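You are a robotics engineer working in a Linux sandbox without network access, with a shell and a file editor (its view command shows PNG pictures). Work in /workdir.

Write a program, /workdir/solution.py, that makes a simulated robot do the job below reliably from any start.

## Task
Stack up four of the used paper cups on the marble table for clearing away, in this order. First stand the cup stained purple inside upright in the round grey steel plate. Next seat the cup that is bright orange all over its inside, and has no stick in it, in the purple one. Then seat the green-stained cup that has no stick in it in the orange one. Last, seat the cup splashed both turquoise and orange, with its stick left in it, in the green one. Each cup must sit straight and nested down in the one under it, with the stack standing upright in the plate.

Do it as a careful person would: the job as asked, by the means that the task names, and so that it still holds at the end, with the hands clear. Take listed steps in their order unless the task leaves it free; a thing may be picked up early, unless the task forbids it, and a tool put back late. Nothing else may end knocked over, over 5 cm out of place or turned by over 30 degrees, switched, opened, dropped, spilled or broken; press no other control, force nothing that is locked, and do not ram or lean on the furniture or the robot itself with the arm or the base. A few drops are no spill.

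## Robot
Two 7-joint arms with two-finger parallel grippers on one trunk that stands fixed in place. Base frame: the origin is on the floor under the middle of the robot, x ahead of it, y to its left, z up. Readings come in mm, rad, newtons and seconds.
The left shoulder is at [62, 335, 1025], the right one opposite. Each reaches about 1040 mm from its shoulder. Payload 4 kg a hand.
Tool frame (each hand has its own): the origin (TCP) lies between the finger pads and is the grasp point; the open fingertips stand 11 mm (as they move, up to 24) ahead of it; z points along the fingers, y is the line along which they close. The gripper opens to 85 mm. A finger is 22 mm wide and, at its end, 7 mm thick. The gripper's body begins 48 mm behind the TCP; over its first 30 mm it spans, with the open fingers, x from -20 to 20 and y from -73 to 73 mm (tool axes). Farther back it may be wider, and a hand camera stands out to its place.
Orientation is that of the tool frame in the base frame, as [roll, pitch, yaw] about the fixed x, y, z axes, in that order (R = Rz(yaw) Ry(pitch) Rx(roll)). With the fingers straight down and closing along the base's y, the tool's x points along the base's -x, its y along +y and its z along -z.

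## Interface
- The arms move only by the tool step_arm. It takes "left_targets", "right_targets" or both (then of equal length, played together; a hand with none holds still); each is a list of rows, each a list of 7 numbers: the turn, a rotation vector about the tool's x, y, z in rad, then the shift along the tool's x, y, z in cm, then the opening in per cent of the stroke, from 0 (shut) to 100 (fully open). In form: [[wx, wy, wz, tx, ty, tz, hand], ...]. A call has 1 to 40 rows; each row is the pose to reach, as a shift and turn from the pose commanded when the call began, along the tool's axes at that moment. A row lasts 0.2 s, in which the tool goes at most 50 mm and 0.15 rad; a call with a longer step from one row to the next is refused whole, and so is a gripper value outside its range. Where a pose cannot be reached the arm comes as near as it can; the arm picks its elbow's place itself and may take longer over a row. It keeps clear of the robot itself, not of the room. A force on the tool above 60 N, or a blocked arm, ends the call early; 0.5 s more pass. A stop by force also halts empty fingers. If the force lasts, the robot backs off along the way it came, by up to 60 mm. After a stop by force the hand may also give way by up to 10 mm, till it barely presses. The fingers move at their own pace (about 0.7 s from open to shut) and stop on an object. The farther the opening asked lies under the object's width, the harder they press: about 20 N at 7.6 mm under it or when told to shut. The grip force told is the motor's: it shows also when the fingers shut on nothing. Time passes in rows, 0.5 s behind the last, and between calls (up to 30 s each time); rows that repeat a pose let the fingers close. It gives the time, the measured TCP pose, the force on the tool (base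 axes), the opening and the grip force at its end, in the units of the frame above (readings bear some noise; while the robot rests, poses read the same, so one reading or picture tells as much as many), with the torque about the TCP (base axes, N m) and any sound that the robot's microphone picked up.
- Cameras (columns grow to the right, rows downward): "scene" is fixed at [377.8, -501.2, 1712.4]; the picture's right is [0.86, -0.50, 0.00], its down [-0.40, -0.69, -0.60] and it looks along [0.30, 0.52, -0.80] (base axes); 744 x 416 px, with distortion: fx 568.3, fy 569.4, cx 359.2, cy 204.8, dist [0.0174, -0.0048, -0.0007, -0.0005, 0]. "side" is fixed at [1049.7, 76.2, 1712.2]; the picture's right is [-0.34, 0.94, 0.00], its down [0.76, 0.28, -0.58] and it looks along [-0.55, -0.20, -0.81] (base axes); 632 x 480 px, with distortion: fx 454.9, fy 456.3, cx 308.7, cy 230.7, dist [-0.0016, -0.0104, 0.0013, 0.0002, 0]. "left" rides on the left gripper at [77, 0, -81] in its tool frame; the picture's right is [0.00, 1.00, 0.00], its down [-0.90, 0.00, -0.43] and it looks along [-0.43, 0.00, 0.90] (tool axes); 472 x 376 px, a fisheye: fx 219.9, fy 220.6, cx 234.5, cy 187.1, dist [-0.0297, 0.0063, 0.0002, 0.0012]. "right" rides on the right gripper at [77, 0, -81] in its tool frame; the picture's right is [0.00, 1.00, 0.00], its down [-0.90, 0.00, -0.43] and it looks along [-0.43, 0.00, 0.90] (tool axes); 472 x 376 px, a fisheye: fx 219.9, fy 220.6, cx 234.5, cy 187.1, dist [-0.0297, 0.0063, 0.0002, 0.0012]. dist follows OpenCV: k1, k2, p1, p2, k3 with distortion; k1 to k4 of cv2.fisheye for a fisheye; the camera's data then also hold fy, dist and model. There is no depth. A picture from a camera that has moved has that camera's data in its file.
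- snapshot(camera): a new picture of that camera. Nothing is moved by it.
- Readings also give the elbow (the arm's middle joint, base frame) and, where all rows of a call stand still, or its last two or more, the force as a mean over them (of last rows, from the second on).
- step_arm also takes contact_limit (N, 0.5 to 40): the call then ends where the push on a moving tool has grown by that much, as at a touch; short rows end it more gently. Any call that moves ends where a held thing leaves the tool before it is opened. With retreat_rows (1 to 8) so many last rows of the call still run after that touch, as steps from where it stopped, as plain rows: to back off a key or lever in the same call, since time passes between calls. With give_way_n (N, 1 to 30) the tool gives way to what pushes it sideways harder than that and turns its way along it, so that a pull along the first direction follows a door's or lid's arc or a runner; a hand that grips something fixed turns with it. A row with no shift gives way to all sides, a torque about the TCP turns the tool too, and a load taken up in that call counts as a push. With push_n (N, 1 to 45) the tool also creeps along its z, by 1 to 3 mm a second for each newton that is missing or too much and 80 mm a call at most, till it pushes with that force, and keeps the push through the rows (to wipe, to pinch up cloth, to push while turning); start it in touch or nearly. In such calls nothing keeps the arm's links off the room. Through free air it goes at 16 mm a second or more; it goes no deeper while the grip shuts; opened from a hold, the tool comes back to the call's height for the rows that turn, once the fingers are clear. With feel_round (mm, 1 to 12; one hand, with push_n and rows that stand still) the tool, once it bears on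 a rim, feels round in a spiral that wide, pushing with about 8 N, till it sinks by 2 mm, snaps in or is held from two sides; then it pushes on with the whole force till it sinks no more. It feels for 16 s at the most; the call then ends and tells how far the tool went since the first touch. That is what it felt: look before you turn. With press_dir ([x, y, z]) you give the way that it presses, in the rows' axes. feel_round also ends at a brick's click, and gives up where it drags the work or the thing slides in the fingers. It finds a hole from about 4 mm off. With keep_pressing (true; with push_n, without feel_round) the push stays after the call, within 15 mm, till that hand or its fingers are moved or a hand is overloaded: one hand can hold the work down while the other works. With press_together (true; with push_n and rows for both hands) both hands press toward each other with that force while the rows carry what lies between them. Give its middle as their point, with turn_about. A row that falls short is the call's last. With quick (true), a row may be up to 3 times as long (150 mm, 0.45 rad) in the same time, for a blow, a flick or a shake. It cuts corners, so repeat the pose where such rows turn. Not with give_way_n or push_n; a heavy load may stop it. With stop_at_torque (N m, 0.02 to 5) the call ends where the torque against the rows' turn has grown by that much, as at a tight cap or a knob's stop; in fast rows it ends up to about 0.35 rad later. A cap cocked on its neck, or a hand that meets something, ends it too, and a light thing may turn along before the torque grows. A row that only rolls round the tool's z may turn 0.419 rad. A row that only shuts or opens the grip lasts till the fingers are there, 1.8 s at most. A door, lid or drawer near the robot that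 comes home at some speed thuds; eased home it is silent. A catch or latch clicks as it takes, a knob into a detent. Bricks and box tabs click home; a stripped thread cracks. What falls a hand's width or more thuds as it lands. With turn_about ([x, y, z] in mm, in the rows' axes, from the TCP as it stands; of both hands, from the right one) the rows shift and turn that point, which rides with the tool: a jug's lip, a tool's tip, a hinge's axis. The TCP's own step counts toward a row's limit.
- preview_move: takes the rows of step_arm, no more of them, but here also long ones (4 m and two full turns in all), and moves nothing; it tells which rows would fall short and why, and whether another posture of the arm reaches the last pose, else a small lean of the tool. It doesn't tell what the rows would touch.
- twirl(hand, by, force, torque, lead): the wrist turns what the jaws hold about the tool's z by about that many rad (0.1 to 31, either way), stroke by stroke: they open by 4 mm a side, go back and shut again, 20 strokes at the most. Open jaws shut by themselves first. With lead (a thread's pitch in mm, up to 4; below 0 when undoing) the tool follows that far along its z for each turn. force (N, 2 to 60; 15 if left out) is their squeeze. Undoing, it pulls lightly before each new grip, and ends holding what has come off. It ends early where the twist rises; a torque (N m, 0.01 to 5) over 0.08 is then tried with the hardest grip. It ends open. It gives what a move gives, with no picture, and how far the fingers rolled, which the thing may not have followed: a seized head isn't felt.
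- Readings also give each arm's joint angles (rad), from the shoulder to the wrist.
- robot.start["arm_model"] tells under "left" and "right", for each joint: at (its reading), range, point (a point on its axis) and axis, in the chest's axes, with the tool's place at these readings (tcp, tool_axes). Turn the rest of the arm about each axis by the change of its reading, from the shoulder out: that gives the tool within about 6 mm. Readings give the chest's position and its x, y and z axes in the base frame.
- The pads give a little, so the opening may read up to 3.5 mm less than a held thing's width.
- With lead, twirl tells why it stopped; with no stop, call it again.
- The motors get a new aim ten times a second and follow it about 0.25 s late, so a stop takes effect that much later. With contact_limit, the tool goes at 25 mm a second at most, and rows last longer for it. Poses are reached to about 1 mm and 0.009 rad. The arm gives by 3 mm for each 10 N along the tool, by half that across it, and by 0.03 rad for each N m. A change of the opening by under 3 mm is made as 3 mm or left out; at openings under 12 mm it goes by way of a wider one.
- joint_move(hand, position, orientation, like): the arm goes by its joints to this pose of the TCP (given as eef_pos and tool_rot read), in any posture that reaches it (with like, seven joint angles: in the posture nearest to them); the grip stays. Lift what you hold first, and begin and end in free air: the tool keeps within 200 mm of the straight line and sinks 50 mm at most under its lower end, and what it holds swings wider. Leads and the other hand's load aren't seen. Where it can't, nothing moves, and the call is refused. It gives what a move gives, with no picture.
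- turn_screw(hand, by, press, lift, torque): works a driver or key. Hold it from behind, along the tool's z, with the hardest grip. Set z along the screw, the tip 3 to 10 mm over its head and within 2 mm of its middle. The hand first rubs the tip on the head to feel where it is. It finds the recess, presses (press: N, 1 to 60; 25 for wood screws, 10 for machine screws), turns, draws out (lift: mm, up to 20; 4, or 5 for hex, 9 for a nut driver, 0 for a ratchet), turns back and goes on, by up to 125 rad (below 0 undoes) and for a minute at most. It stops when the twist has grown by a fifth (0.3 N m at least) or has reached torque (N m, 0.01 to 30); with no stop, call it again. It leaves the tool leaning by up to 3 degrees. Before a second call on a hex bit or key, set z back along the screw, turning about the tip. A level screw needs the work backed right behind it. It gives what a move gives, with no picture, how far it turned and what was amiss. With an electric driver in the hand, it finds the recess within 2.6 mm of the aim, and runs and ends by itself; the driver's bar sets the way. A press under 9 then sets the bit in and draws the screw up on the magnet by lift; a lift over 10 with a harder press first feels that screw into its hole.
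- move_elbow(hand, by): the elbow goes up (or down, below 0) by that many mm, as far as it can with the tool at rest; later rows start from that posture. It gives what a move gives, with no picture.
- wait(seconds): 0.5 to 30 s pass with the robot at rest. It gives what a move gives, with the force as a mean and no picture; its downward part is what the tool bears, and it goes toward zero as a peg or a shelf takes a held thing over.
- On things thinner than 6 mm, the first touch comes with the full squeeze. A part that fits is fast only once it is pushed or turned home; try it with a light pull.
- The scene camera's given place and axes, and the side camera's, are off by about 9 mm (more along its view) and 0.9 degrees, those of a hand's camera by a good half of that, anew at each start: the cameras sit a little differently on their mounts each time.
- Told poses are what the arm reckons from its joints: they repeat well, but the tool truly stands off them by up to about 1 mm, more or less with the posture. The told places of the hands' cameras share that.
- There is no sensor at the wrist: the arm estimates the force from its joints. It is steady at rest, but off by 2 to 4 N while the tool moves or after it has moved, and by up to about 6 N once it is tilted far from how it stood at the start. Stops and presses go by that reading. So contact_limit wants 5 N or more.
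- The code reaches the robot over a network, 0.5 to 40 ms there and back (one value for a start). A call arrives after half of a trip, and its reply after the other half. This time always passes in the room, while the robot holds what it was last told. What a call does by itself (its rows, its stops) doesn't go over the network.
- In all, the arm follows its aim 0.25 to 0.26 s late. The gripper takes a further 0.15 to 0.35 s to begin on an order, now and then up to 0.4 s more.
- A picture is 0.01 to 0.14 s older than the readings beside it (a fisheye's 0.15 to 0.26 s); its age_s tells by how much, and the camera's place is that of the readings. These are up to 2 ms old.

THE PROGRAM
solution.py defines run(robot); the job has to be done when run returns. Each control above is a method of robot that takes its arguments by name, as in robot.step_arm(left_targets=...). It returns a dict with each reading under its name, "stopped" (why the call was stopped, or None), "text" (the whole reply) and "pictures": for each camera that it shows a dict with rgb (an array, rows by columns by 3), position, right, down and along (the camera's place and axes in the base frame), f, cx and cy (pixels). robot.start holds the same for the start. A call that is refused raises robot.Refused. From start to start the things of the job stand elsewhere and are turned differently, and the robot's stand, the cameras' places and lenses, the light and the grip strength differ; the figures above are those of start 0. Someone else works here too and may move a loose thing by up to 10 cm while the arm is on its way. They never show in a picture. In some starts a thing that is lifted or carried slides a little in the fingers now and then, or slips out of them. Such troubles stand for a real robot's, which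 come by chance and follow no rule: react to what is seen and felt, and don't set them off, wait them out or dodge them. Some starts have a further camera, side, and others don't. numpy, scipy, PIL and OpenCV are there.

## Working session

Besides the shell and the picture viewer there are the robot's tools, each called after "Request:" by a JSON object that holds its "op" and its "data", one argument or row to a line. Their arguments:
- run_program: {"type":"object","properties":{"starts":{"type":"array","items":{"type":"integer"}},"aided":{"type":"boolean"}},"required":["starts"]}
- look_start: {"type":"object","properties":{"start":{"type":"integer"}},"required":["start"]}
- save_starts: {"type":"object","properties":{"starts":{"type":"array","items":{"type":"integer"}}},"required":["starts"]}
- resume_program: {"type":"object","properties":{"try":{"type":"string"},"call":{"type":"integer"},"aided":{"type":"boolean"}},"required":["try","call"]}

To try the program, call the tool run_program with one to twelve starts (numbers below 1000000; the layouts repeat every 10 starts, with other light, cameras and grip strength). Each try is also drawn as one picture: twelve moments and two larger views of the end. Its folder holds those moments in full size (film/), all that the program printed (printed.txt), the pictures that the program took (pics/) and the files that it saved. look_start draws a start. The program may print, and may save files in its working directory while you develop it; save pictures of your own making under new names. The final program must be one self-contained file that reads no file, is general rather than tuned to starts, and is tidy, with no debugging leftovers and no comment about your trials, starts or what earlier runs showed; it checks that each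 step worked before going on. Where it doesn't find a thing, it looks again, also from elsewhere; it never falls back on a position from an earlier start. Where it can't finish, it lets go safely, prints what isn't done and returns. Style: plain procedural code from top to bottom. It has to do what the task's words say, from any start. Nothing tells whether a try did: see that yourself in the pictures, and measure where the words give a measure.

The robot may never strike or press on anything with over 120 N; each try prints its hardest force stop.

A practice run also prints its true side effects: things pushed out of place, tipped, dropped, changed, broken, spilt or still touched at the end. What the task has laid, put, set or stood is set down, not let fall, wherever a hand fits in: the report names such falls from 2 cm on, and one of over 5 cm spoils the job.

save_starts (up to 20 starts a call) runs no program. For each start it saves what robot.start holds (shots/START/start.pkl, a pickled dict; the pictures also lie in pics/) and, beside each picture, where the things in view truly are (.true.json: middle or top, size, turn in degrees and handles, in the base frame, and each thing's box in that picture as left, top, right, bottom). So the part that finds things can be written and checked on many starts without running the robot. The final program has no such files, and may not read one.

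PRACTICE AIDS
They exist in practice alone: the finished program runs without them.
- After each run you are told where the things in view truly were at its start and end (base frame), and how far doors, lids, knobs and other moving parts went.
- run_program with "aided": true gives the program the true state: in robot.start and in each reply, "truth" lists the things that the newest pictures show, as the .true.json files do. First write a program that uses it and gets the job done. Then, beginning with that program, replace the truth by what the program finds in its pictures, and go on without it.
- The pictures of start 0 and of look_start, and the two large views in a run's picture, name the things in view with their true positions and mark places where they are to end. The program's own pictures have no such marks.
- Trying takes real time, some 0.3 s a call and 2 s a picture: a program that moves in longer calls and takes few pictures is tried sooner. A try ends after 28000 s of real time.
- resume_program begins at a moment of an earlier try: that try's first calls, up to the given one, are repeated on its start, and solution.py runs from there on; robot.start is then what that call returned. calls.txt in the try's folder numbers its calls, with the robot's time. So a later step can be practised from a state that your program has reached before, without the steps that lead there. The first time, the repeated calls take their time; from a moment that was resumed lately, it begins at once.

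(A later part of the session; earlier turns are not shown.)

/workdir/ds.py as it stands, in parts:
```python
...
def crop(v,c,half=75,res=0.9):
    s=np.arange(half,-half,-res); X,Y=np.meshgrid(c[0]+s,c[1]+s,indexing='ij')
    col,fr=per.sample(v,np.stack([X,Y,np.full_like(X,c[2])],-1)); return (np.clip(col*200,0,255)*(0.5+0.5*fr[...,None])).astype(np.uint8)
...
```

Request:
{"op": "run_program", "data": {
  "starts": [1000,1001,1002,1003,1004,1005,1006,1007,1008,1009]
}}

```text
start 1000: the program ran to its end; ended at 167 s after 113 calls; force stops 0; side effects: none; picture: runs/016_start1000/film.png
truly, at the start (base frame, mm): purple-stained paper cup middle [793.0, -83.0, 892.0], turned -90.0 degrees; steel plate middle [793.0, 78.0, 861.0], turned -4.0 degrees; orange-stained paper cup middle [655.0, -268.0, 892.0], turned 133.0 degrees; cup purple top [793.0, -84.0, 856.0], turned -90.0 degrees; mint-stained paper cup middle [691.0, -134.0, 892.0], turned 114.0 degrees; cup orange top [655.0, -268.0, 856.0], turned 133.0 degrees; two-tone paper cup middle [570.0, -40.0, 892.0], turned -90.0 degrees; cup front top [691.0, -134.0, 857.0], turned 114.0 degrees; mint-stained stirring stick middle [572.0, -55.0, 910.0], turned -60.0 degrees
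truly, at the end (base frame, mm): purple-stained paper cup middle [795.0, 78.0, 895.0], turned -94.0 degrees; steel plate middle [793.0, 78.0, 861.0], turned -4.0 degrees; orange-stained paper cup middle [794.0, 79.0, 917.0], turned 140.0 degrees; cup purple top [795.0, 78.0, 860.0], turned -94.0 degrees; mint-stained paper cup middle [795.0, 79.0, 947.0], turned 132.0 degrees; cup orange top [795.0, 78.0, 882.0], turned 140.0 degrees; two-tone paper cup middle [795.0, 79.0, 973.0], turned -73.0 degrees; cup front top [795.0, 79.0, 913.0], turned 132.0 degrees; mint-stained stirring stick middle [801.0, 64.0, 991.0], turned -46.0 degrees; clear bottle cap middle [960.0, 78.0, 957.0], turned -90.0 degrees; peach-stained stirring stick middle [942.0, -13.0, 930.0], turned 78.0 degrees; clear bottle middle [960.0, 78.0, 906.0], turned -90.0 degrees; marbled stirring stick middle [841.0, -124.0, 906.0], turned 157.0 degrees; white-tipped stirring stick middle [854.0, -116.0, 896.0], turned 142.0 degrees; pink-stained paper cup middle [853.0, -124.0, 892.0], turned -90.0 degrees; peach-stained paper cup middle [962.0, -40.0, 892.0], turned -90.0 degrees
truly, parts that move: scale tare button slides from 0 (shut) to 2 (open) mm: -0 at the start, -0 to -0 on the way, -0 at the end
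All four cups are nested in the plate.

start 1001: the program ran to its end; ended at 152 s after 97 calls; force stops 0; side effects: none; picture: runs/016_start1001/film.png
truly, at the start (base frame, mm): purple-stained paper cup middle [743.0, 17.0, 892.0], turned -90.0 degrees; steel plate middle [698.0, 211.0, 860.0], turned -24.0 degrees; orange-stained paper cup middle [543.0, -146.0, 892.0], turned 88.0 degrees; cup purple top [743.0, 16.0, 856.0], turned -90.0 degrees; mint-stained paper cup middle [625.0, -35.0, 892.0], turned -160.0 degrees; cup orange top [543.0, -146.0, 856.0], turned 88.0 degrees; two-tone paper cup middle [520.0, 60.0, 892.0], turned -90.0 degrees; cup front top [625.0, -35.0, 857.0], turned -160.0 degrees; mint-stained stirring stick middle [522.0, 45.0, 910.0], turned -60.0 degrees; scale tare button middle [644.0, 415.0, 869.0], slid to -0.0 (shut 0.0, open 2.0); cream-stained stirring stick middle [759.0, -115.0, 903.0], turned 179.0 degrees
truly, at the end (base frame, mm): purple-stained paper cup middle [700.0, 213.0, 895.0], turned -76.0 degrees; steel plate middle [698.0, 211.0, 860.0], turned -24.0 degrees; orange-stained paper cup middle [700.0, 213.0, 918.0], turned 122.0 degrees; cup purple top [700.0, 213.0, 859.0], turned -76.0 degrees; mint-stained paper cup middle [700.0, 212.0, 948.0], turned -138.0 degrees; cup orange top [700.0, 213.0, 883.0], turned 122.0 degrees; two-tone paper cup middle [701.0, 212.0, 973.0], turned -69.0 degrees; cup front top [700.0, 213.0, 913.0], turned -138.0 degrees; mint-stained stirring stick middle [708.0, 198.0, 991.0], turned -39.0 degrees; clear bottle cap middle [910.0, 178.0, 957.0], turned -90.0 degrees; peach-stained stirring stick middle [892.0, 87.0, 930.0], turned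 78.0 degrees; clear bottle middle [910.0, 178.0, 906.0], turned -90.0 degrees; scale tare button middle [644.0, 415.0, 869.0], slid to -0.0 (shut 0.0, open 2.0); marbled stirring stick middle [791.0, -24.0, 906.0], turned 157.0 degrees; white-tipped stirring stick middle [804.0, -16.0, 896.0], turned 142.0 degrees; pink-stained paper cup middle [803.0, -24.0, 892.0], turned -90.0 degrees
truly, parts that move: scale tare button slides from 0 (shut) to 2 (open) mm: -0 at the start, -0 to -0 on the way, -0 at the end
All four cups are nested in the plate.

start 1002: the program ran to its end; ended at 154 s after 99 calls; force stops 0; side effects: none; picture: runs/016_start1002/film.png
truly, at the start (base frame, mm): purple-stained paper cup middle [693.0, 17.0, 892.0], turned -90.0 degrees; steel plate middle [552.0, 270.0, 860.0], turned -9.0 degrees; orange-stained paper cup middle [516.0, -130.0, 892.0], turned 51.0 degrees; cup purple top [693.0, 16.0, 856.0], turned -90.0 degrees; mint-stained paper cup middle [595.0, -16.0, 892.0], turned -90.0 degrees; cup orange top [516.0, -130.0, 856.0], turned 51.0 degrees; two-tone paper cup middle [470.0, 60.0, 892.0], turned -90.0 degrees; cup front top [594.0, -16.0, 857.0], turned -90.0 degrees; mint-stained stirring stick middle [472.0, 45.0, 910.0], turned -60.0 degrees; cream-stained stirring stick middle [709.0, -115.0, 903.0], turned 179.0 degrees; scale tare button middle [594.0, 415.0, 869.0], slid to -0.0 (shut 0.0, open 2.0); cream-stained paper cup middle [721.0, -120.0, 892.0], turned -90.0 degrees; yellow-stained stirring stick middle [775.0, -121.0, 929.0], turned -83.0 degrees; pink coaster mould middle [710.0, -340.0, 857.0], turned -90.0 degrees; marbled stirring stick middle [741.0, -24.0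, 906.0], turned 157.0 degrees
truly, at the end (base frame, mm): purple-stained paper cup middle [551.0, 271.0, 895.0], turned -73.0 degrees; steel plate middle [552.0, 270.0, 860.0], turned -9.0 degrees; orange-stained paper cup middle [550.0, 271.0, 917.0], turned 88.0 degrees; cup purple top [551.0, 271.0, 859.0], turned -73.0 degrees; mint-stained paper cup middle [550.0, 271.0, 946.0], turned -64.0 degrees; cup orange top [550.0, 271.0, 881.0], turned 88.0 degrees; two-tone paper cup middle [551.0, 270.0, 970.0], turned -64.0 degrees; cup front top [551.0, 271.0, 911.0], turned -64.0 degrees; mint-stained stirring stick middle [559.0, 258.0, 989.0], turned -35.0 degrees; scale tare button middle [594.0, 415.0, 869.0], slid to -0.0 (shut 0.0, open 2.0); scale middle [680.0, 470.0, 859.0], turned -90.0 degrees; clear bottle cap middle [860.0, 178.0, 957.0], turned -90.0 degrees; peach-stained stirring stick middle [842.0, 87.0, 930.0], turned 78.0 degrees; clear bottle middle [860.0, 178.0, 906.0], turned -90.0 degrees; marbled stirring stick middle [741.0, -24.0, 906.0], turned 157.0 degrees; white-tipped stirring stick middle [754.0, -16.0, 896.0], turned 142.0 degrees
truly, parts that move: scale tare button slides from 0 (shut) to 2 (open) mm: -0 at the start, -0 to -0 on the way, -0 at the end
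All four cups are nested in the plate.

start 1003: the program ran to its end; ended at 153 s after 97 calls; force stops 0; side effects: none; picture: runs/016_start1003/film.png
truly, at the start (base frame, mm): purple-stained paper cup middle [743.0, 17.0, 892.0], turned -90.0 degrees; steel plate middle [528.0, 226.0, 860.0], turned 157.0 degrees; orange-stained paper cup middle [587.0, -245.0, 892.0], turned 164.0 degrees; cup purple top [743.0, 16.0, 856.0], turned -90.0 degrees; mint-stained paper cup middle [623.0, -47.0, 892.0], turned -1.0 degrees; cup orange top [587.0, -245.0, 856.0], turned 164.0 degrees; two-tone paper cup middle [520.0, 60.0, 892.0], turned -90.0 degrees; cup front top [623.0, -47.0, 857.0], turned -1.0 degrees; mint-stained stirring stick middle [522.0, 45.0, 910.0], turned -60.0 degrees; scale tare button middle [644.0, 415.0, 869.0], slid to -0.0 (shut 0.0, open 2.0); marbled stirring stick middle [791.0, -24.0, 906.0], turned 157.0 degrees
truly, at the end (base frame, mm): purple-stained paper cup middle [530.0, 228.0, 895.0], turned -76.0 degrees; steel plate middle [528.0, 226.0, 860.0], turned 157.0 degrees; orange-stained paper cup middle [530.0, 228.0, 919.0], turned -162.0 degrees; cup purple top [530.0, 228.0, 859.0], turned -76.0 degrees; mint-stained paper cup middle [530.0, 229.0, 947.0], turned 19.0 degrees; cup orange top [530.0, 229.0, 884.0], turned -162.0 degrees; two-tone paper cup middle [530.0, 229.0, 972.0], turned -71.0 degrees; cup front top [530.0, 228.0, 913.0], turned 19.0 degrees; mint-stained stirring stick middle [537.0, 215.0, 990.0], turned -40.0 degrees; scale tare button middle [644.0, 415.0, 869.0], slid to -0.0 (shut 0.0, open 2.0); scale middle [730.0, 470.0, 859.0], turned -90.0 degrees; clear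 bottle cap middle [910.0, 178.0, 957.0], turned -90.0 degrees; marbled stirring stick middle [791.0, -24.0, 906.0], turned 157.0 degrees; white-tipped stirring stick middle [804.0, -16.0, 896.0], turned 142.0 degrees; peach-stained stirring stick middle [892.0, 87.0, 930.0], turned 78.0 degrees; pink-stained paper cup middle [803.0, -24.0, 892.0], turned -90.0 degrees
truly, parts that move: scale tare button slides from 0 (shut) to 2 (open) mm: -0 at the start, -0 to -0 on the way, -0 at the end
All four cups are nested in the plate.

start 1004: the program ran to its end; ended at 147 s after 97 calls; force stops 0; side effects: none; picture: runs/016_start1004/film.png
truly, at the start (base frame, mm): purple-stained paper cup middle [743.0, -83.0, 892.0], turned -90.0 degrees; steel plate middle [712.0, 78.0, 860.0], turned -92.0 degrees; orange-stained paper cup middle [568.0, -264.0, 892.0], turned 13.0 degrees; cup purple top [743.0, -84.0, 856.0], turned -90.0 degrees; mint-stained paper cup middle [645.0, -116.0, 892.0], turned -90.0 degrees; cup orange top [568.0, -264.0, 856.0], turned 13.0 degrees; two-tone paper cup middle [520.0, -40.0, 892.0], turned -90.0 degrees; cup front top [644.0, -116.0, 857.0], turned -90.0 degrees; mint-stained stirring stick middle [522.0, -55.0, 910.0], turned -60.0 degrees
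truly, at the end (base frame, mm): purple-stained paper cup middle [712.0, 82.0, 895.0], turned -87.0 degrees; steel plate middle [712.0, 78.0, 860.0], turned -92.0 degrees; orange-stained paper cup middle [712.0, 82.0, 918.0], turned 41.0 degrees; cup purple top [712.0, 81.0, 859.0], turned -87.0 degrees; mint-stained paper cup middle [712.0, 82.0, 948.0], turned -71.0 degrees; cup orange top [712.0, 82.0, 883.0], turned 41.0 degrees; two-tone paper cup middle [712.0, 82.0, 973.0], turned -70.0 degrees; cup front top [712.0, 82.0, 913.0], turned -71.0 degrees; mint-stained stirring stick middle [719.0, 68.0, 991.0], turned -41.0 degrees; clear bottle cap middle [910.0, 78.0, 957.0], turned -90.0 degrees; peach-stained stirring stick middle [892.0, -13.0, 930.0], turned 78.0 degrees; clear bottle middle [910.0, 78.0, 906.0], turned -90.0 degrees; marbled stirring stick middle [791.0, -124.0, 906.0], turned 157.0 degrees; white-tipped stirring stick middle [804.0, -116.0, 896.0], turned 142.0 degrees; pink-stained paper cup middle [803.0, -124.0, 892.0], turned -90.0 degrees; peach-stained paper cup middle [912.0, -40.0, 892.0], turned -90.0 degrees
truly, parts that move: scale tare button slides from 0 (shut) to 2 (open) mm: -0 at the start, -0 to -0 on the way, -0 at the end
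All four cups are nested in the plate.

start 1005: the program ran to its end; ended at 147 s after 97 calls; force stops 0; side effects: none; picture: runs/016_start1005/film.png
truly, at the start (base frame, mm): purple-stained paper cup middle [743.0, -33.0, 892.0], turned -90.0 degrees; steel plate middle [687.0, 136.0, 860.0], turned -86.0 degrees; orange-stained paper cup middle [592.0, -229.0, 892.0], turned -87.0 degrees; cup purple top [743.0, -34.0, 856.0], turned -90.0 degrees; mint-stained paper cup middle [634.0, -87.0, 892.0], turned -124.0 degrees; cup orange top [592.0, -228.0, 856.0], turned -87.0 degrees; two-tone paper cup middle [520.0, 10.0, 892.0], turned -90.0 degrees; cup front top [634.0, -87.0, 857.0], turned -124.0 degrees; mint-stained stirring stick middle [522.0, -5.0, 910.0], turned -60.0 degrees
truly, at the end (base frame, mm): purple-stained paper cup middle [688.0, 136.0, 895.0], turned -78.0 degrees; steel plate middle [687.0, 136.0, 860.0], turned -86.0 degrees; orange-stained paper cup middle [688.0, 136.0, 920.0], turned -57.0 degrees; cup purple top [688.0, 136.0, 859.0], turned -78.0 degrees; mint-stained paper cup middle [687.0, 136.0, 948.0], turned -108.0 degrees; cup orange top [688.0, 136.0, 884.0], turned -57.0 degrees; two-tone paper cup middle [687.0, 136.0, 973.0], turned -73.0 degrees; cup front top [687.0, 136.0, 914.0], turned -108.0 degrees; mint-stained stirring stick middle [693.0, 123.0, 991.0], turned -42.0 degrees; clear bottle cap middle [910.0, 128.0, 957.0], turned -90.0 degrees; peach-stained stirring stick middle [892.0, 37.0, 930.0], turned 78.0 degrees; marbled stirring stick middle [791.0, -74.0, 906.0], turned 157.0 degrees; clear bottle middle [910.0, 128.0, 906.0], turned -90.0 degrees; white-tipped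 stirring stick middle [804.0, -66.0, 896.0], turned 142.0 degrees; pink-stained paper cup middle [803.0, -74.0, 892.0], turned -90.0 degrees; scale tare button middle [644.0, 365.0, 869.0], slid to -0.0 (shut 0.0, open 2.0)
truly, parts that move: scale tare button slides from 0 (shut) to 2 (open) mm: -0 at the start, -0 to -0 on the way, -0 at the end
All four cups are nested in the plate.

start 1006: the program ran to its end; ended at 152 s after 97 calls; force stops 0; side effects: none; picture: runs/016_start1006/film.png
truly, at the start (base frame, mm): purple-stained paper cup middle [793.0, -33.0, 892.0], turned -90.0 degrees; steel plate middle [710.0, 173.0, 860.0], turned 163.0 degrees; orange-stained paper cup middle [627.0, -263.0, 892.0], turned -146.0 degrees; cup purple top [793.0, -34.0, 856.0], turned -90.0 degrees; mint-stained paper cup middle [635.0, -106.0, 892.0], turned -54.0 degrees; cup orange top [627.0, -263.0, 856.0], turned -146.0 degrees; two-tone paper cup middle [570.0, 10.0, 892.0], turned -90.0 degrees; cup front top [635.0, -106.0, 857.0], turned -54.0 degrees; mint-stained stirring stick middle [572.0, -5.0, 910.0], turned -60.0 degrees
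truly, at the end (base frame, mm): purple-stained paper cup middle [713.0, 174.0, 895.0], turned -79.0 degrees; steel plate middle [710.0, 173.0, 860.0], turned 163.0 degrees; orange-stained paper cup middle [713.0, 173.0, 918.0], turned -114.0 degrees; cup purple top [713.0, 173.0, 859.0], turned -79.0 degrees; mint-stained paper cup middle [713.0, 174.0, 948.0], turned -30.0 degrees; cup orange top [713.0, 173.0, 883.0], turned -114.0 degrees; two-tone paper cup middle [713.0, 175.0, 973.0], turned -71.0 degrees; cup front top [713.0, 173.0, 913.0], turned -30.0 degrees; mint-stained stirring stick middle [720.0, 161.0, 991.0], turned -44.0 degrees; clear bottle cap middle [960.0, 128.0, 957.0], turned -90.0 degrees; scale tare button middle [694.0, 365.0, 869.0], slid to -0.0 (shut 0.0, open 2.0); peach-stained stirring stick middle [942.0, 37.0, 930.0], turned 78.0 degrees; clear bottle middle [960.0, 128.0, 906.0], turned -90.0 degrees; marbled stirring stick middle [841.0, -74.0, 906.0], turned 157.0 degrees; white-tipped stirring stick middle [854.0, -66.0, 896.0], turned 142.0 degrees; scale middle [780.0, 420.0, 859.0], turned -90.0 degrees
truly, parts that move: scale tare button slides from 0 (shut) to 2 (open) mm: -0 at the start, -0 to -0 on the way, -0 at the end
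All four cups are nested in the plate.

start 1007: the program ran to its end; ended at 148 s after 97 calls; force stops 0; side effects: none; picture: runs/016_start1007/film.png
truly, at the start (base frame, mm): purple-stained paper cup middle [743.0, -33.0, 892.0], turned -90.0 degrees; steel plate middle [726.0, 197.0, 860.0], turned -124.0 degrees; orange-stained paper cup middle [668.0, -191.0, 892.0], turned 102.0 degrees; cup purple top [743.0, -34.0, 856.0], turned -90.0 degrees; mint-stained paper cup middle [625.0, -44.0, 892.0], turned -61.0 degrees; cup orange top [668.0, -191.0, 856.0], turned 102.0 degrees; two-tone paper cup middle [520.0, 10.0, 892.0], turned -90.0 degrees; cup front top [625.0, -44.0, 857.0], turned -61.0 degrees; mint-stained stirring stick middle [522.0, -5.0, 910.0], turned -60.0 degrees
truly, at the end (base frame, mm): purple-stained paper cup middle [726.0, 200.0, 895.0], turned -74.0 degrees; steel plate middle [726.0, 197.0, 860.0], turned -124.0 degrees; orange-stained paper cup middle [725.0, 200.0, 921.0], turned 134.0 degrees; cup purple top [726.0, 200.0, 859.0], turned -74.0 degrees; mint-stained paper cup middle [726.0, 199.0, 952.0], turned -37.0 degrees; cup orange top [726.0, 200.0, 886.0], turned 134.0 degrees; two-tone paper cup middle [726.0, 199.0, 977.0], turned -70.0 degrees; cup front top [725.0, 200.0, 917.0], turned -37.0 degrees; mint-stained stirring stick middle [733.0, 185.0, 995.0], turned -41.0 degrees; clear bottle cap middle [910.0, 128.0, 957.0], turned -90.0 degrees; peach-stained stirring stick middle [892.0, 37.0, 930.0], turned 78.0 degrees; clear bottle middle [910.0, 128.0, 906.0], turned -90.0 degrees; scale tare button middle [644.0, 365.0, 869.0], slid to -0.0 (shut 0.0, open 2.0); scale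 middle [730.0, 420.0, 859.0], turned -90.0 degrees; marbled stirring stick middle [791.0, -74.0, 906.0], turned 157.0 degrees; white-tipped stirring stick middle [804.0, -66.0, 896.0], turned 142.0 degrees
truly, parts that move: scale tare button slides from 0 (shut) to 2 (open) mm: -0 at the start, -0 to -0 on the way, -0 at the end
All four cups are nested in the plate.

start 1008: the program ran to its end; ended at 150 s after 97 calls; force stops 0; side effects: none; picture: runs/016_start1008/film.png
truly, at the start (base frame, mm): purple-stained paper cup middle [793.0, 17.0, 892.0], turned -90.0 degrees; steel plate middle [738.0, 233.0, 860.0], turned 69.0 degrees; orange-stained paper cup middle [652.0, -163.0, 892.0], turned -50.0 degrees; cup purple top [793.0, 16.0, 856.0], turned -90.0 degrees; mint-stained paper cup middle [695.0, -16.0, 892.0], turned -90.0 degrees; cup orange top [652.0, -163.0, 856.0], turned -50.0 degrees; two-tone paper cup middle [570.0, 60.0, 892.0], turned -90.0 degrees; cup front top [694.0, -16.0, 857.0], turned -90.0 degrees; mint-stained stirring stick middle [572.0, 45.0, 910.0], turned -60.0 degrees
truly, at the end (base frame, mm): purple-stained paper cup middle [738.0, 236.0, 895.0], turned -70.0 degrees; steel plate middle [738.0, 233.0, 860.0], turned 69.0 degrees; orange-stained paper cup middle [738.0, 236.0, 918.0], turned -16.0 degrees; cup purple top [738.0, 236.0, 859.0], turned -70.0 degrees; mint-stained paper cup middle [737.0, 236.0, 946.0], turned -69.0 degrees; cup orange top [738.0, 236.0, 883.0], turned -16.0 degrees; two-tone paper cup middle [737.0, 236.0, 972.0], turned -68.0 degrees; cup front top [737.0, 237.0, 912.0], turned -69.0 degrees; mint-stained stirring stick middle [744.0, 223.0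, 990.0], turned -39.0 degrees; clear bottle cap middle [960.0, 178.0, 957.0], turned -90.0 degrees; scale tare button middle [694.0, 415.0, 869.0], slid to -0.0 (shut 0.0, open 2.0); peach-stained stirring stick middle [942.0, 87.0, 930.0], turned 78.0 degrees; clear bottle middle [960.0, 178.0, 906.0], turned -90.0 degrees; scale middle [780.0, 470.0, 859.0], turned -90.0 degrees; marbled stirring stick middle [841.0, -24.0, 906.0], turned 157.0 degrees; white-tipped stirring stick middle [854.0, -16.0, 896.0], turned 142.0 degrees
truly, parts that move: scale tare button slides from 0 (shut) to 2 (open) mm: -0 at the start, -0 to -0 on the way, -0 at the end
All four cups are nested in the plate.

start 1009: the program ran to its end; ended at 151 s after 97 calls; force stops 0; side effects: none; picture: runs/016_start1009/film.png
truly, at the start (base frame, mm): purple-stained paper cup middle [793.0, 17.0, 892.0], turned -90.0 degrees; steel plate middle [778.0, 236.0, 860.0], turned -151.0 degrees; orange-stained paper cup middle [595.0, -217.0, 892.0], turned -123.0 degrees; cup purple top [793.0, 16.0, 856.0], turned -90.0 degrees; mint-stained paper cup middle [675.0, 7.0, 892.0], turned -154.0 degrees; cup orange top [595.0, -216.0, 856.0], turned -123.0 degrees; two-tone paper cup middle [570.0, 60.0, 892.0], turned -90.0 degrees; cup front top [675.0, 7.0, 857.0], turned -154.0 degrees; mint-stained stirring stick middle [572.0, 45.0, 910.0], turned -60.0 degrees; scale tare button middle [694.0, 415.0, 869.0], slid to -0.0 (shut 0.0, open 2.0)
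truly, at the end (base frame, mm): purple-stained paper cup middle [781.0, 240.0, 895.0], turned -78.0 degrees; steel plate middle [778.0, 236.0, 860.0], turned -151.0 degrees; orange-stained paper cup middle [781.0, 240.0, 917.0], turned -89.0 degrees; cup purple top [781.0, 240.0, 859.0], turned -78.0 degrees; mint-stained paper cup middle [780.0, 241.0, 948.0], turned -138.0 degrees; cup orange top [781.0, 240.0, 882.0], turned -89.0 degrees; two-tone paper cup middle [781.0, 240.0, 971.0], turned -69.0 degrees; cup front top [780.0, 241.0, 913.0], turned -138.0 degrees; mint-stained stirring stick middle [788.0, 227.0, 989.0], turned -38.0 degrees; clear bottle cap middle [960.0, 178.0, 957.0], turned -90.0 degrees; peach-stained stirring stick middle [942.0, 87.0, 930.0], turned 78.0 degrees; clear bottle middle [960.0, 178.0, 906.0], turned -90.0 degrees; scale tare button middle [694.0, 415.0, 869.0], slid to -0.0 (shut 0.0, open 2.0); scale middle [780.0, 470.0, 859.0], turned -90.0 degrees; marbled stirring stick middle [841.0, -24.0, 906.0], turned 157.0 degrees; white-tipped stirring stick middle [854.0, -16.0, 896.0], turned 142.0 degrees
truly, parts that move: scale tare button slides from 0 (shut) to 2 (open) mm: -0 at the start, -0 to -0 on the way, -0 at the end
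All four cups are nested in the plate.
```

View /workdir/runs/016_start1000/film.png

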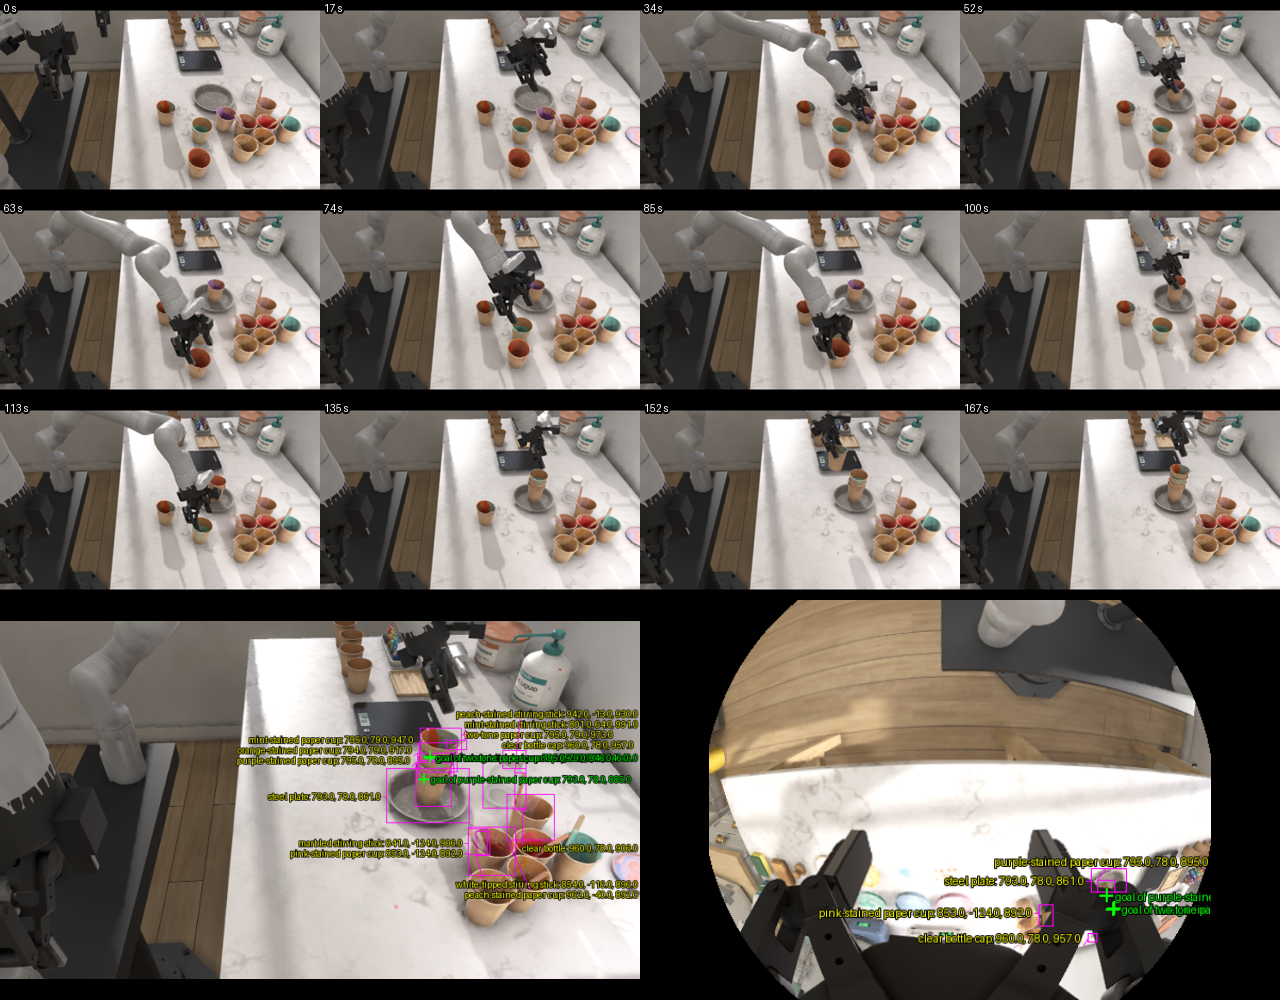

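```bash
cd /workdir && cp main.py main_v4_unaided10.py; sed -n 33,62p runs/016_start1000/calls.txt | tr '\n' ';'
```

```text
33 56.0 s snapshot;34 57.9 s step_arm;35 60.8 s step_arm;36 60.8 s snapshot;37 63.0 s step_arm;38 63.0 s snapshot;39 65.5 s step_arm;40 65.5 s snapshot;41 67.5 s step_arm;42 68.5 s wait;43 68.5 s snapshot;44 70.9 s step_arm;45 72.1 s step_arm;46 73.6 s step_arm;47 75.1 s step_arm;48 75.2 s snapshot;49 77.3 s step_arm;50 77.3 s snapshot;51 79.5 s step_arm;52 79.6 s snapshot;53 82.1 s step_arm;54 82.1 s snapshot;55 84.3 s step_arm;56 85.3 s wait;57 85.3 s snapshot;58 87.7 s step_arm;59 91.4 s step_arm;60 91.4 s snapshot;61 94.2 s step_arm;62 95.5 s step_arm;
```

```bash
cd /workdir && python - <<'E'
from PIL import Image
a=Image.open('runs/016_start1000/film.png').crop((380,700,640,800)).resize((1300,500),Image.LANCZOS)
b=Image.open('runs/016_start1002/film.png').crop((200,640,640,800)).resize((1300,473),Image.LANCZOS)
c=Image.new('RGB',(1300,973)); c.paste(a,(0,0)); c.paste(b,(0,500)); c.save('view/a.png')
E
grep -il goal start0/pics/*.json shots/*/pics/*.json 2>/dev/null | head -3; grep -o '"[^"]*goal[^}]*}' shots/100/pics/*scene.true.json | head
```

```text
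(no output)
```

View /workdir/view/a.png

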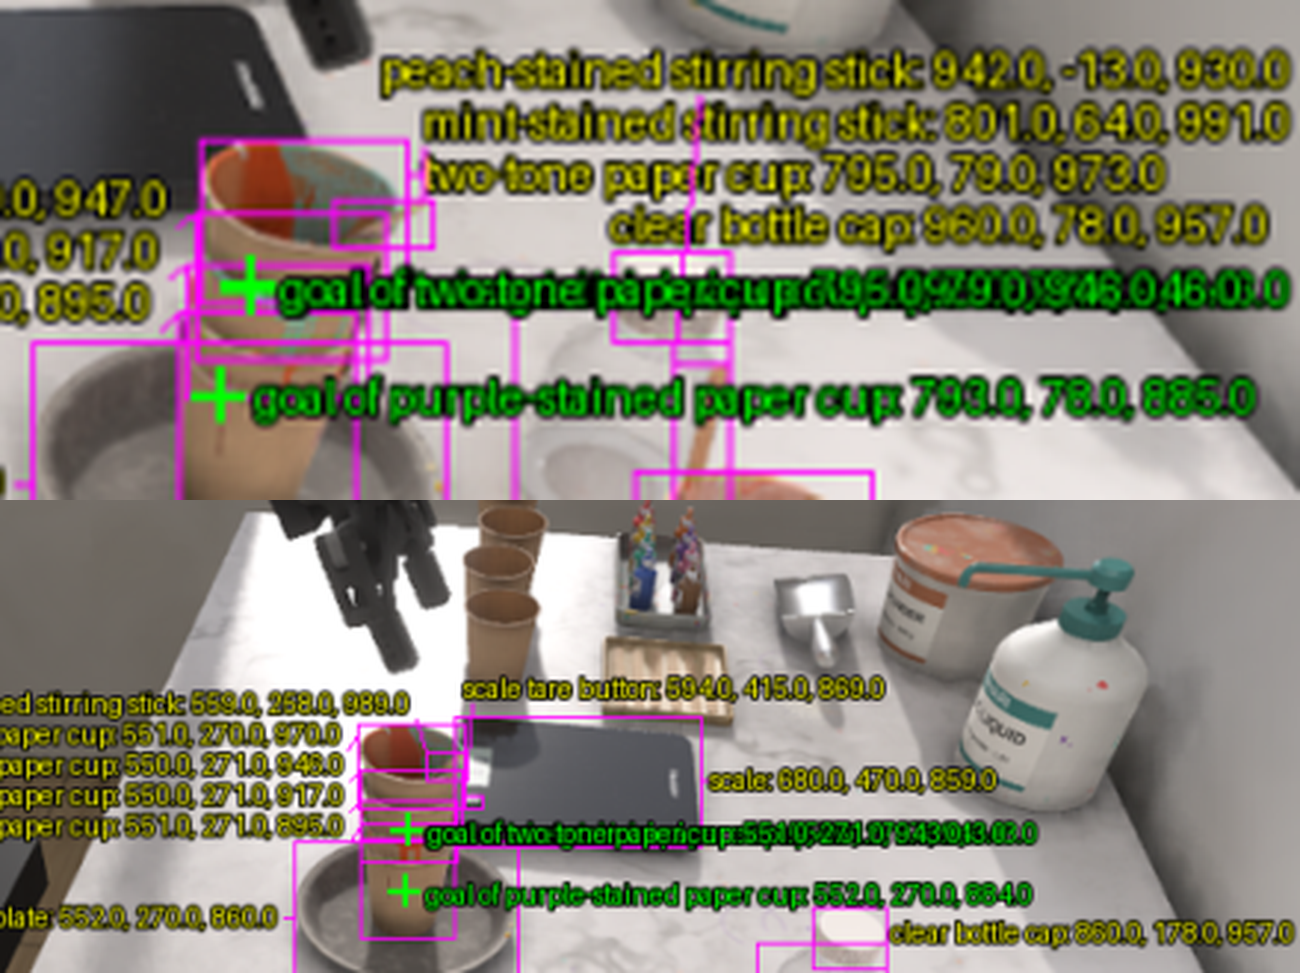

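```bash
cd /workdir && cmp solution.py main.py && echo same && wc -l solution.py && sed -n 1,330p solution.py
```

```text
same
824 solution.py
"""Nest four used paper cups in the steel plate, with the left hand and its camera.

Lengths are in mm, angles in rad and forces in N. A cup's place is the middle of its rim.
"""
import cv2
import numpy as np
from scipy.ndimage import maximum_filter
from scipy.optimize import least_squares
from scipy.spatial.transform import Rotation

UP = np.array([0.0, 0.0, 1.0])

# The cups and the plate. The height of the rims is only a first guess and is measured.
RIM, FOOT, TALL, DEEP = 36.0, 23.0, 82.0, 76.0
PLATE, PLATE_TALL = 84.0, 18.0
RIM_LEVEL_GUESS = 932.0
NESTED_LEAST, NESTED_SNUG, NESTED_MOST = 19.0, 33.0, 40.0

# The cups in their order. stains: shares of purple, red, orange, bare paper, green and pale turquoise inside.
# width: across the rim, between the pads.
CUPS = [dict(name='purple cup', stains=[0.72, 0.07, 0.01, 0.19, 0.00, 0.01], stick=None, width=72.0),
        dict(name='orange cup', stains=[0.00, 0.02, 0.90, 0.08, 0.00, 0.00], stick=False, width=72.0),
        dict(name='green cup', stains=[0.00, 0.00, 0.00, 0.38, 0.61, 0.01], stick=False, width=74.2),
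        dict(name='turquoise and orange cup', stains=[0.00, 0.02, 0.55, 0.31, 0.00, 0.12], stick=True, width=70.5)]

# The arm: its shoulder, how far the wrist gets from it, and how far the wrist lies behind the TCP.
SHOULDER, REACH, WRIST = np.array([62.0, 335.0, 1025.0]), 705.0, 310.0
OPEN, GRIP_ABOVE_RIM = 85.0, 4.0
RIGHT_HAND_REST = np.array([300.0, -430.0, 1230.0])
LOOKOUTS = np.array([[520, 130, 1150], [520, -130, 1150], [720, -130, 1130], [720, 130, 1130]], float)
MORE_LOOKOUTS = np.array([[700, 340, 1150], [460, 340, 1180], [420, 20, 1180], [560, -280, 1130]], float)

# The open hand as boxes in the tool frame: middle and half size.
HAND_BOXES = np.array([[0, 49, -9, 11, 7, 21], [0, -49, -9, 11, 7, 21], [0, 50, -52, 20, 23, 26], [0, -50, -52, 20, 23, 26],
                       [0, 0, -63, 20, 40, 15], [-7, 0, -140, 51, 45, 60]], float)

# The hand camera's nominal mount, and straight edges of one half of the open hand, in the tool frame.
MOUNT_PLACE = np.array([77.0, 0.0, -82.0])
MOUNT_AXES = np.array([[0.0, 1.0, 0.0], [-0.9026, 0.0, -0.4305], [-0.4305, 0.0, 0.9026]])
HAND_EDGES = np.array([[9.47, -47.32, 10.51, 9.72, -43.12, 9.95], [1.23, -42.15, 12.40, -8.37, -41.96, 10.89],
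                       [-10.81, -42.14, 2.84, -11.55, -42.42, -26.84], [5.78, -56.23, -24.58, 6.12, -55.51, -1.41],
                       [24.06, -46.24, -29.19, -6.83, -35.86, -38.74], [8.74, -16.86, -46.05, 8.97, -13.86, -46.18],
                       [9.12, -10.43, -45.68, 9.05, 1.20, -48.58], [6.61, -22.99, -51.60, 6.55, -19.97, -49.19]])


# ---------------------------------------------------------------- geometry

def unit(vectors):
    return vectors / np.maximum(np.linalg.norm(vectors, axis=-1, keepdims=True), 1e-9)


def turn(rotvec):
    return Rotation.from_rotvec(rotvec).as_matrix()


def spokes(count):
    angle = np.arange(count) * 2 * np.pi / count
    return np.stack([np.cos(angle), np.sin(angle), 0 * angle], -1)


def apart(a, b):
    """The level distance between two points."""
    return float(np.linalg.norm((a - b)[:2]))


def at_height(point, z):
    return np.array([point[0], point[1], z])


def lean_of(axis):
    return float(np.arccos(np.clip(axis[2], -1, 1)))


# ---------------------------------------------------------------- the hand camera

def mounted(picture, mount, tcp=np.zeros(3), axes=np.eye(3)):
    """The camera's place and lens, with the mount's shift and turn taken into account."""
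    return dict(pos=tcp + axes @ (MOUNT_PLACE + mount[:3]), axes=turn(mount[3:6]) @ MOUNT_AXES @ axes.T,
                focal=np.array([picture['f'], picture['fy']]), centre=np.array([picture['cx'], picture['cy']]),
                dist=picture['dist'])


def project(view, points):
    x, y, z = np.moveaxis((points - view['pos']) @ view['axes'].T, -1, 0)
    r = np.maximum(np.hypot(x, y), 1e-9)
    t, k = np.arctan2(r, z), view['dist']
    scale = t * (1 + t * t * (k[0] + t * t * (k[1] + t * t * (k[2] + t * t * k[3])))) / r
    return np.stack([x * scale, y * scale], -1) * view['focal'] + view['centre']


def pick(image, pixels):
    grid = pixels.reshape(-1, pixels.shape[-2], 2).astype(np.float32)
    values = cv2.remap(image, grid[..., 0], grid[..., 1], cv2.INTER_LINEAR)
    return values.reshape(pixels.shape[:-1] + image.shape[2:])


def sample(view, points):
    """The colours seen at these points, and whether the view of each is free."""
    pixels = project(view, points)
    return pick(view['img'], pixels), pick(view['free'], pixels) > 0.99


def calibrate(pictures):
    """Find how the camera truly sits on the hand, from the outline of the open fingers in its pictures."""
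    lens = pictures[0]
    grey = np.max([cv2.cvtColor(p['rgb'], cv2.COLOR_RGB2GRAY) for p in pictures], 0).astype(np.float32)
    share = np.linspace(0, 1, 6)[:, None, None]
    points = (HAND_EDGES[:, :3] * (1 - share) + HAND_EDGES[:, 3:] * share).reshape(-1, 3)
    along = np.tile(unit(HAND_EDGES[:, 3:] - HAND_EDGES[:, :3]), (6, 1))
    points, along = np.vstack([points, points * [1, -1, 1]]), np.vstack([along, along * [-1, 1, -1]])

    def outline(mount):
        pixels = project(mounted(lens, mount), points)
        tangent = unit(project(mounted(lens, mount), points + 0.5 * along) - pixels)
        return pixels, tangent[:, ::-1] * [1, -1]

    normal = outline(np.zeros(7))[1]
    shifts = np.mgrid[-18:18.1:1.5, -18:18.1:1.5, -15:21.1:1.5].reshape(3, -1).T
    pixels = project(mounted(lens, np.zeros(7)), points - shifts[:, None])
    soft = cv2.GaussianBlur(grey, (0, 0), 1.2)
    contrast = np.clip(pick(soft, pixels + 2 * normal) - pick(soft, pixels - 2 * normal), -30, 60)
    mount = np.append(shifts[contrast.sum(1).argmax()], np.zeros(4))
    spread = np.array([5, 5, 5, 0.006, 0.006, 0.006, 0.4])
    for span in (4, 3, 2, 2):
        pixels, normal = outline(mount)
        steps = np.arange(-span, span + 0.01, 0.25)
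        across = pixels[:, None] + steps[:, None] * normal[:, None]
        rise = pick(grey, across + 0.75 * normal[:, None]) - pick(grey, across - 0.75 * normal[:, None])
        peak = np.maximum(rise - 0.5 * rise.max(1, keepdims=True), 0)
        edge = pixels + normal * (peak @ steps / (peak.sum(1) + 1e-9))[:, None]
        weight = np.clip(rise.max(1) / 25, 0, 1) / 0.3
        mount = least_squares(lambda m: np.append(weight * (np.sum((outline(m)[0] - edge) * normal, 1) + m[6]), m / spread),
                              mount, loss='soft_l1', x_scale=spread).x
    return mount


def balance(rgb):
    """Scale the colours so that the marble reads as white."""
    img = rgb.astype(np.float32)
    top, low = img.max(2), img.min(2)
    marble = (top > 100) & (top - low < 0.22 * top)
    if marble.sum() < 500:
        return img / 220
    unclipped = marble & (top < 248)
    tones = img[unclipped if unclipped.sum() > 500 else marble]
    cast = np.median(tones / tones.mean(1, keepdims=True), 0)
    return img / (cast * np.percentile(img[marble].mean(1), 60)).astype(np.float32)


def hide(view, points):
    hull = cv2.convexHull(np.round(project(view, points)).astype(np.int32))
    cv2.fillConvexPoly(view['free'], hull, 0)
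    cv2.polylines(view['free'], [hull], True, 0, 3)


def without_cups(view, *centres):
    """The same view with the cups at these places masked out."""
    view = dict(view, free=view['free'].copy())
    for centre in centres:
        hide(view, centre + np.vstack([spokes(24) * (RIM + 3), spokes(24) * (FOOT + 3) - TALL * UP]))
    return view


def make_view(mount, picture, tcp, axes, opening):
    """A picture with its camera's true place and a mask that leaves out the hand itself."""
    height, width = picture['rgb'].shape[:2]
    view = dict(mounted(picture, mount, tcp, axes), img=balance(picture['rgb']), free=np.zeros((height, width), np.float32),
                tcp=tcp, tool=axes)
    cv2.circle(view['free'], (width // 2, height // 2), width // 2 - 6, 1, -1)
    view['free'][[0, -1]] = 0
    pad = opening / 2
    for half, corners in ((11, [(pad, 12), (pad + 7, 12), (pad + 13, -25), (pad, -28)]),
                          (14, [(pad, -27), (pad + 26, -25), (62, -75), (16, -75)]),
                          (13, [(-22, -48), (22, -48), (40, -75), (-40, -75)])):
        for side in (-1, 1):
            hide(view, tcp + np.array([[x, side * y, z] for x in (-half, half) for y, z in corners]) @ axes.T)
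    return view


# ---------------------------------------------------------------- finding the cups and the plate

def saturation(colour):
    return (colour.max(-1) - colour.min(-1)) / (colour.max(-1) + 0.12)


def ring_map(view, z, radius, cell):
    """For a grid of level points: how well a circle round each follows edges, and how much of it is tinted."""
    reach = 1.3 * (view['pos'][2] - z) + radius
    steps = np.arange(-reach, reach, cell)
    x, y = np.meshgrid(view['pos'][0] + steps, view['pos'][1] + steps)
    points = np.stack([x, y, np.full_like(x, z)], -1)
    colour, free = sample(view, points)
    free = cv2.erode(free.astype(np.float32), np.ones((3, 3)))
    gx, gy = cv2.Sobel(colour, -1, 1, 0) / 4, cv2.Sobel(colour, -1, 0, 1) / 4
    energy = np.sum(gx * gx + gy * gy, -1) + 0.01
    half = int(radius / cell) + 4
    ky, kx = np.mgrid[-half:half + 1, -half:half + 1] * cell
    r, angle = np.hypot(kx, ky), np.arctan2(ky, kx)
    band, disc = np.exp(-0.5 * ((r - radius) / 2.5) ** 2), 1.0 * (r < radius - 4)
    band, disc = band / band.sum(), disc / disc.sum()

    def gathered(values, kernel):
        return cv2.filter2D((values * free).astype(np.float32), -1, kernel)

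    ring = (gathered(np.sum(gx * gx - gy * gy, -1) / energy, band * np.cos(2 * angle))
            + gathered(2 * np.sum(gx * gy, -1) / energy, band * np.sin(2 * angle)))
    tinted = gathered(saturation(colour) > 0.2, disc) / np.maximum(gathered(1, disc), 0.4)
    return points, ring / np.maximum(gathered(1, band), 0.7), tinted


def peaks(points, score, least, count):
    rows, columns = np.nonzero((score == maximum_filter(score, 9)) & (score > least))
    order = np.argsort(-score[rows, columns])[:count]
    return [(points[row, column], score[row, column]) for row, column in zip(rows[order], columns[order])]


def best_ring(gain, stiffness):
    """The smooth closed path through a table of spokes by radii that collects the most gain."""
    count, size = gain.shape
    jump = stiffness * (np.arange(size)[:, None] - np.arange(size)) ** 2
    total, trail = np.zeros(size), []
    for i in range(2 * count):
        options = total[None] - jump
        trail.append(options.argmax(1))
        total = options.max(1) + gain[i % count]
    path = [int(total.argmax())]
    for back in trail[:0:-1]:
        path.append(back[path[-1]])
    return np.roll(path[::-1][count // 2:count // 2 + count], count // 2)


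def fit_rim(view, guess):
    """Fit a circle to the outer edge of the rim near this guess. None if no rim is there."""
    centre, radius, out = np.array(guess, float), RIM, spokes(90)
    for span in (7, 4):
        radii = radius + np.arange(-span - 4, span + 1.6, 0.4)
        colour, free = sample(view, centre + out[:, None] * radii[:, None])
        tint = np.minimum(saturation(colour) / 0.22, 1)
        step = colour[:, 4:] - colour[:, :-4]
        edge = np.tanh(np.linalg.norm(step, axis=-1) / 0.25) + 1.2 * np.clip(tint[:, :-4] - tint[:, 4:], 0, 0.7)
        lip = np.tanh(np.maximum(step.mean(-1), 0) / 0.12)
        seen = free[:, 4:] & free[:, :-4]
        gain = (edge[:, 6:] + 0.8 * lip[:, :-6]) * (seen[:, 6:] & seen[:, :-6])
        radii = radii[8:-2]
        index = best_ring(gain - 0.004 * (radii - radius) ** 2, 0.06)
        points = (centre + out * radii[index, None])[:, :2]
        weight = np.clip(gain[np.arange(90), index] / 0.8, 0, 1)
        found = least_squares(lambda c: np.append(weight * (np.linalg.norm(points - c[:2], axis=1) - c[2]), 0.5 * (c[2] - RIM)),
                              [centre[0], centre[1], radius], loss='soft_l1', f_scale=2.0).x
        centre[:2], radius = found[:2], found[2]
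    on_circle = np.abs(np.linalg.norm(points - centre[:2], axis=1) - radius) < 3.2
    visible = sample(view, centre + out * radius)[1].mean()
    if np.mean(weight * on_circle) < 0.6 * max(visible, 0.5) or abs(radius - RIM) > 5:
        return None
    return dict(centre=centre, radius=radius, visible=visible, ray=centre - view['pos'],
                stains=stain_shares(view, centre), sticks=stick_signs(view, centre))


def stain_shares(view, centre):
    """The shares of the colours inside a rim, in the order used in CUPS."""
    colour, free = sample(view, centre + spokes(48)[:, None] * 31 * np.sqrt(np.linspace(0.03, 1, 16))[:, None])
    hue, strength, _ = cv2.cvtColor(colour, cv2.COLOR_RGB2HSV)[free].T
    hue = (hue + 140) % 360 - 140

    def between(*degrees):
        return np.interp(hue, degrees, [0, 1, 1, 0])

    tinted, warm, vivid = (np.interp(strength, ramp, [0, 1]) for ramp in ([0.08, 0.16], [0.2, 0.35], [0.5, 0.62]))
    orange = between(5, 10, 17, 23) * vivid
    shares = np.sum([between(-140, -120, -25, -10) * tinted, between(-25, -10, 5, 10) * warm, orange,
                     between(5, 10, 45, 70) * warm - orange, between(45, 70, 190, 220) * tinted], 1) / max(len(hue), 1)
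    return np.append(shares, 1 - shares.sum())


def stick_signs(view, centre):
    """For 48 places round a rim: how plainly a narrow strip crosses it there, from 0 to 1."""
    out = spokes(48)
    slant = np.radians(np.arange(-60, 61, 12))[:, None]
    along = out[:, None] * np.cos(slant) + np.cross(UP, out)[:, None] * np.sin(slant)
    line = (centre + (RIM - 2) * out)[:, None, None] + along[:, :, None] * np.arange(-20, 21, 4.0)[:, None]
    colour, free = sample(view, line[..., None, :] + np.cross(UP, along)[:, :, None, None] * np.array([[-8.0], [0], [8.0]]))
    ridge = np.sum((colour[..., 1, :] - colour[..., 0, :]) * (colour[..., 1, :] - colour[..., 2, :]), -1)
    return np.tanh(np.sqrt(np.maximum(ridge, 0)) * free.all(-1) / 0.2).mean(-1).max(-1)


def find_rims(view, z):
    points, ring, tinted = ring_map(view, z, RIM - 1, 2.0)
    rims = []
    for guess, _ in peaks(points, ring * tinted ** 2, 0.12, 20):
        if all(apart(guess, rim['centre']) > 55 for rim in rims):
            rims += filter(None, [fit_rim(view, guess)])
    return rims


def same_rims(views, z):
    """The rims in these views, grouped by cup."""
    groups = []
    for view in views:
        for rim in find_rims(view, z):
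            group = next((g for g in groups if apart(g[0]['centre'], rim['centre']) < 30), None)
            if group:
                group.append(rim)
            else:
                groups.append([rim])
    return groups


def rim_level(groups, z):
    """The height at which the lines of sight to each cup meet."""
    rises = []
    for group in groups:
        whole = [rim for rim in group if rim['visible'] > 0.9]
        if len(whole) > 1:
            places = np.array([rim['centre'][:2] for rim in whole])
            slopes = np.array([rim['ray'][:2] / rim['ray'][2] for rim in whole])
            slopes -= slopes.mean(0)
            rises.append(-np.sum(slopes * places) / (np.sum(slopes * slopes) + 1e-9))
    return z + float(np.median(rises)) if rises else z


def standing_cups(groups):
    """One entry for each cup that was seen twice, or whole and from above. Such sightings also count the most."""
    weighted = [([rim['visible'] ** 6 * unit(rim['ray'])[2] ** 8 for rim in group], group) for group in groups]
    cups = []
    for weights, group in sorted(weighted, key=lambda pair: -sum(pair[0])):
        cup = {key: np.average([rim[key] for rim in group], 0, np.add(weights, 1e-9)) for key in ('centre', 'stains', 'sticks')}
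        if (len(group) > 1 or weights[0] > 0.12) and all(apart(cup['centre'], other['centre']) > 60 for other in cups):
            cups.append(cup)
    return cups
```

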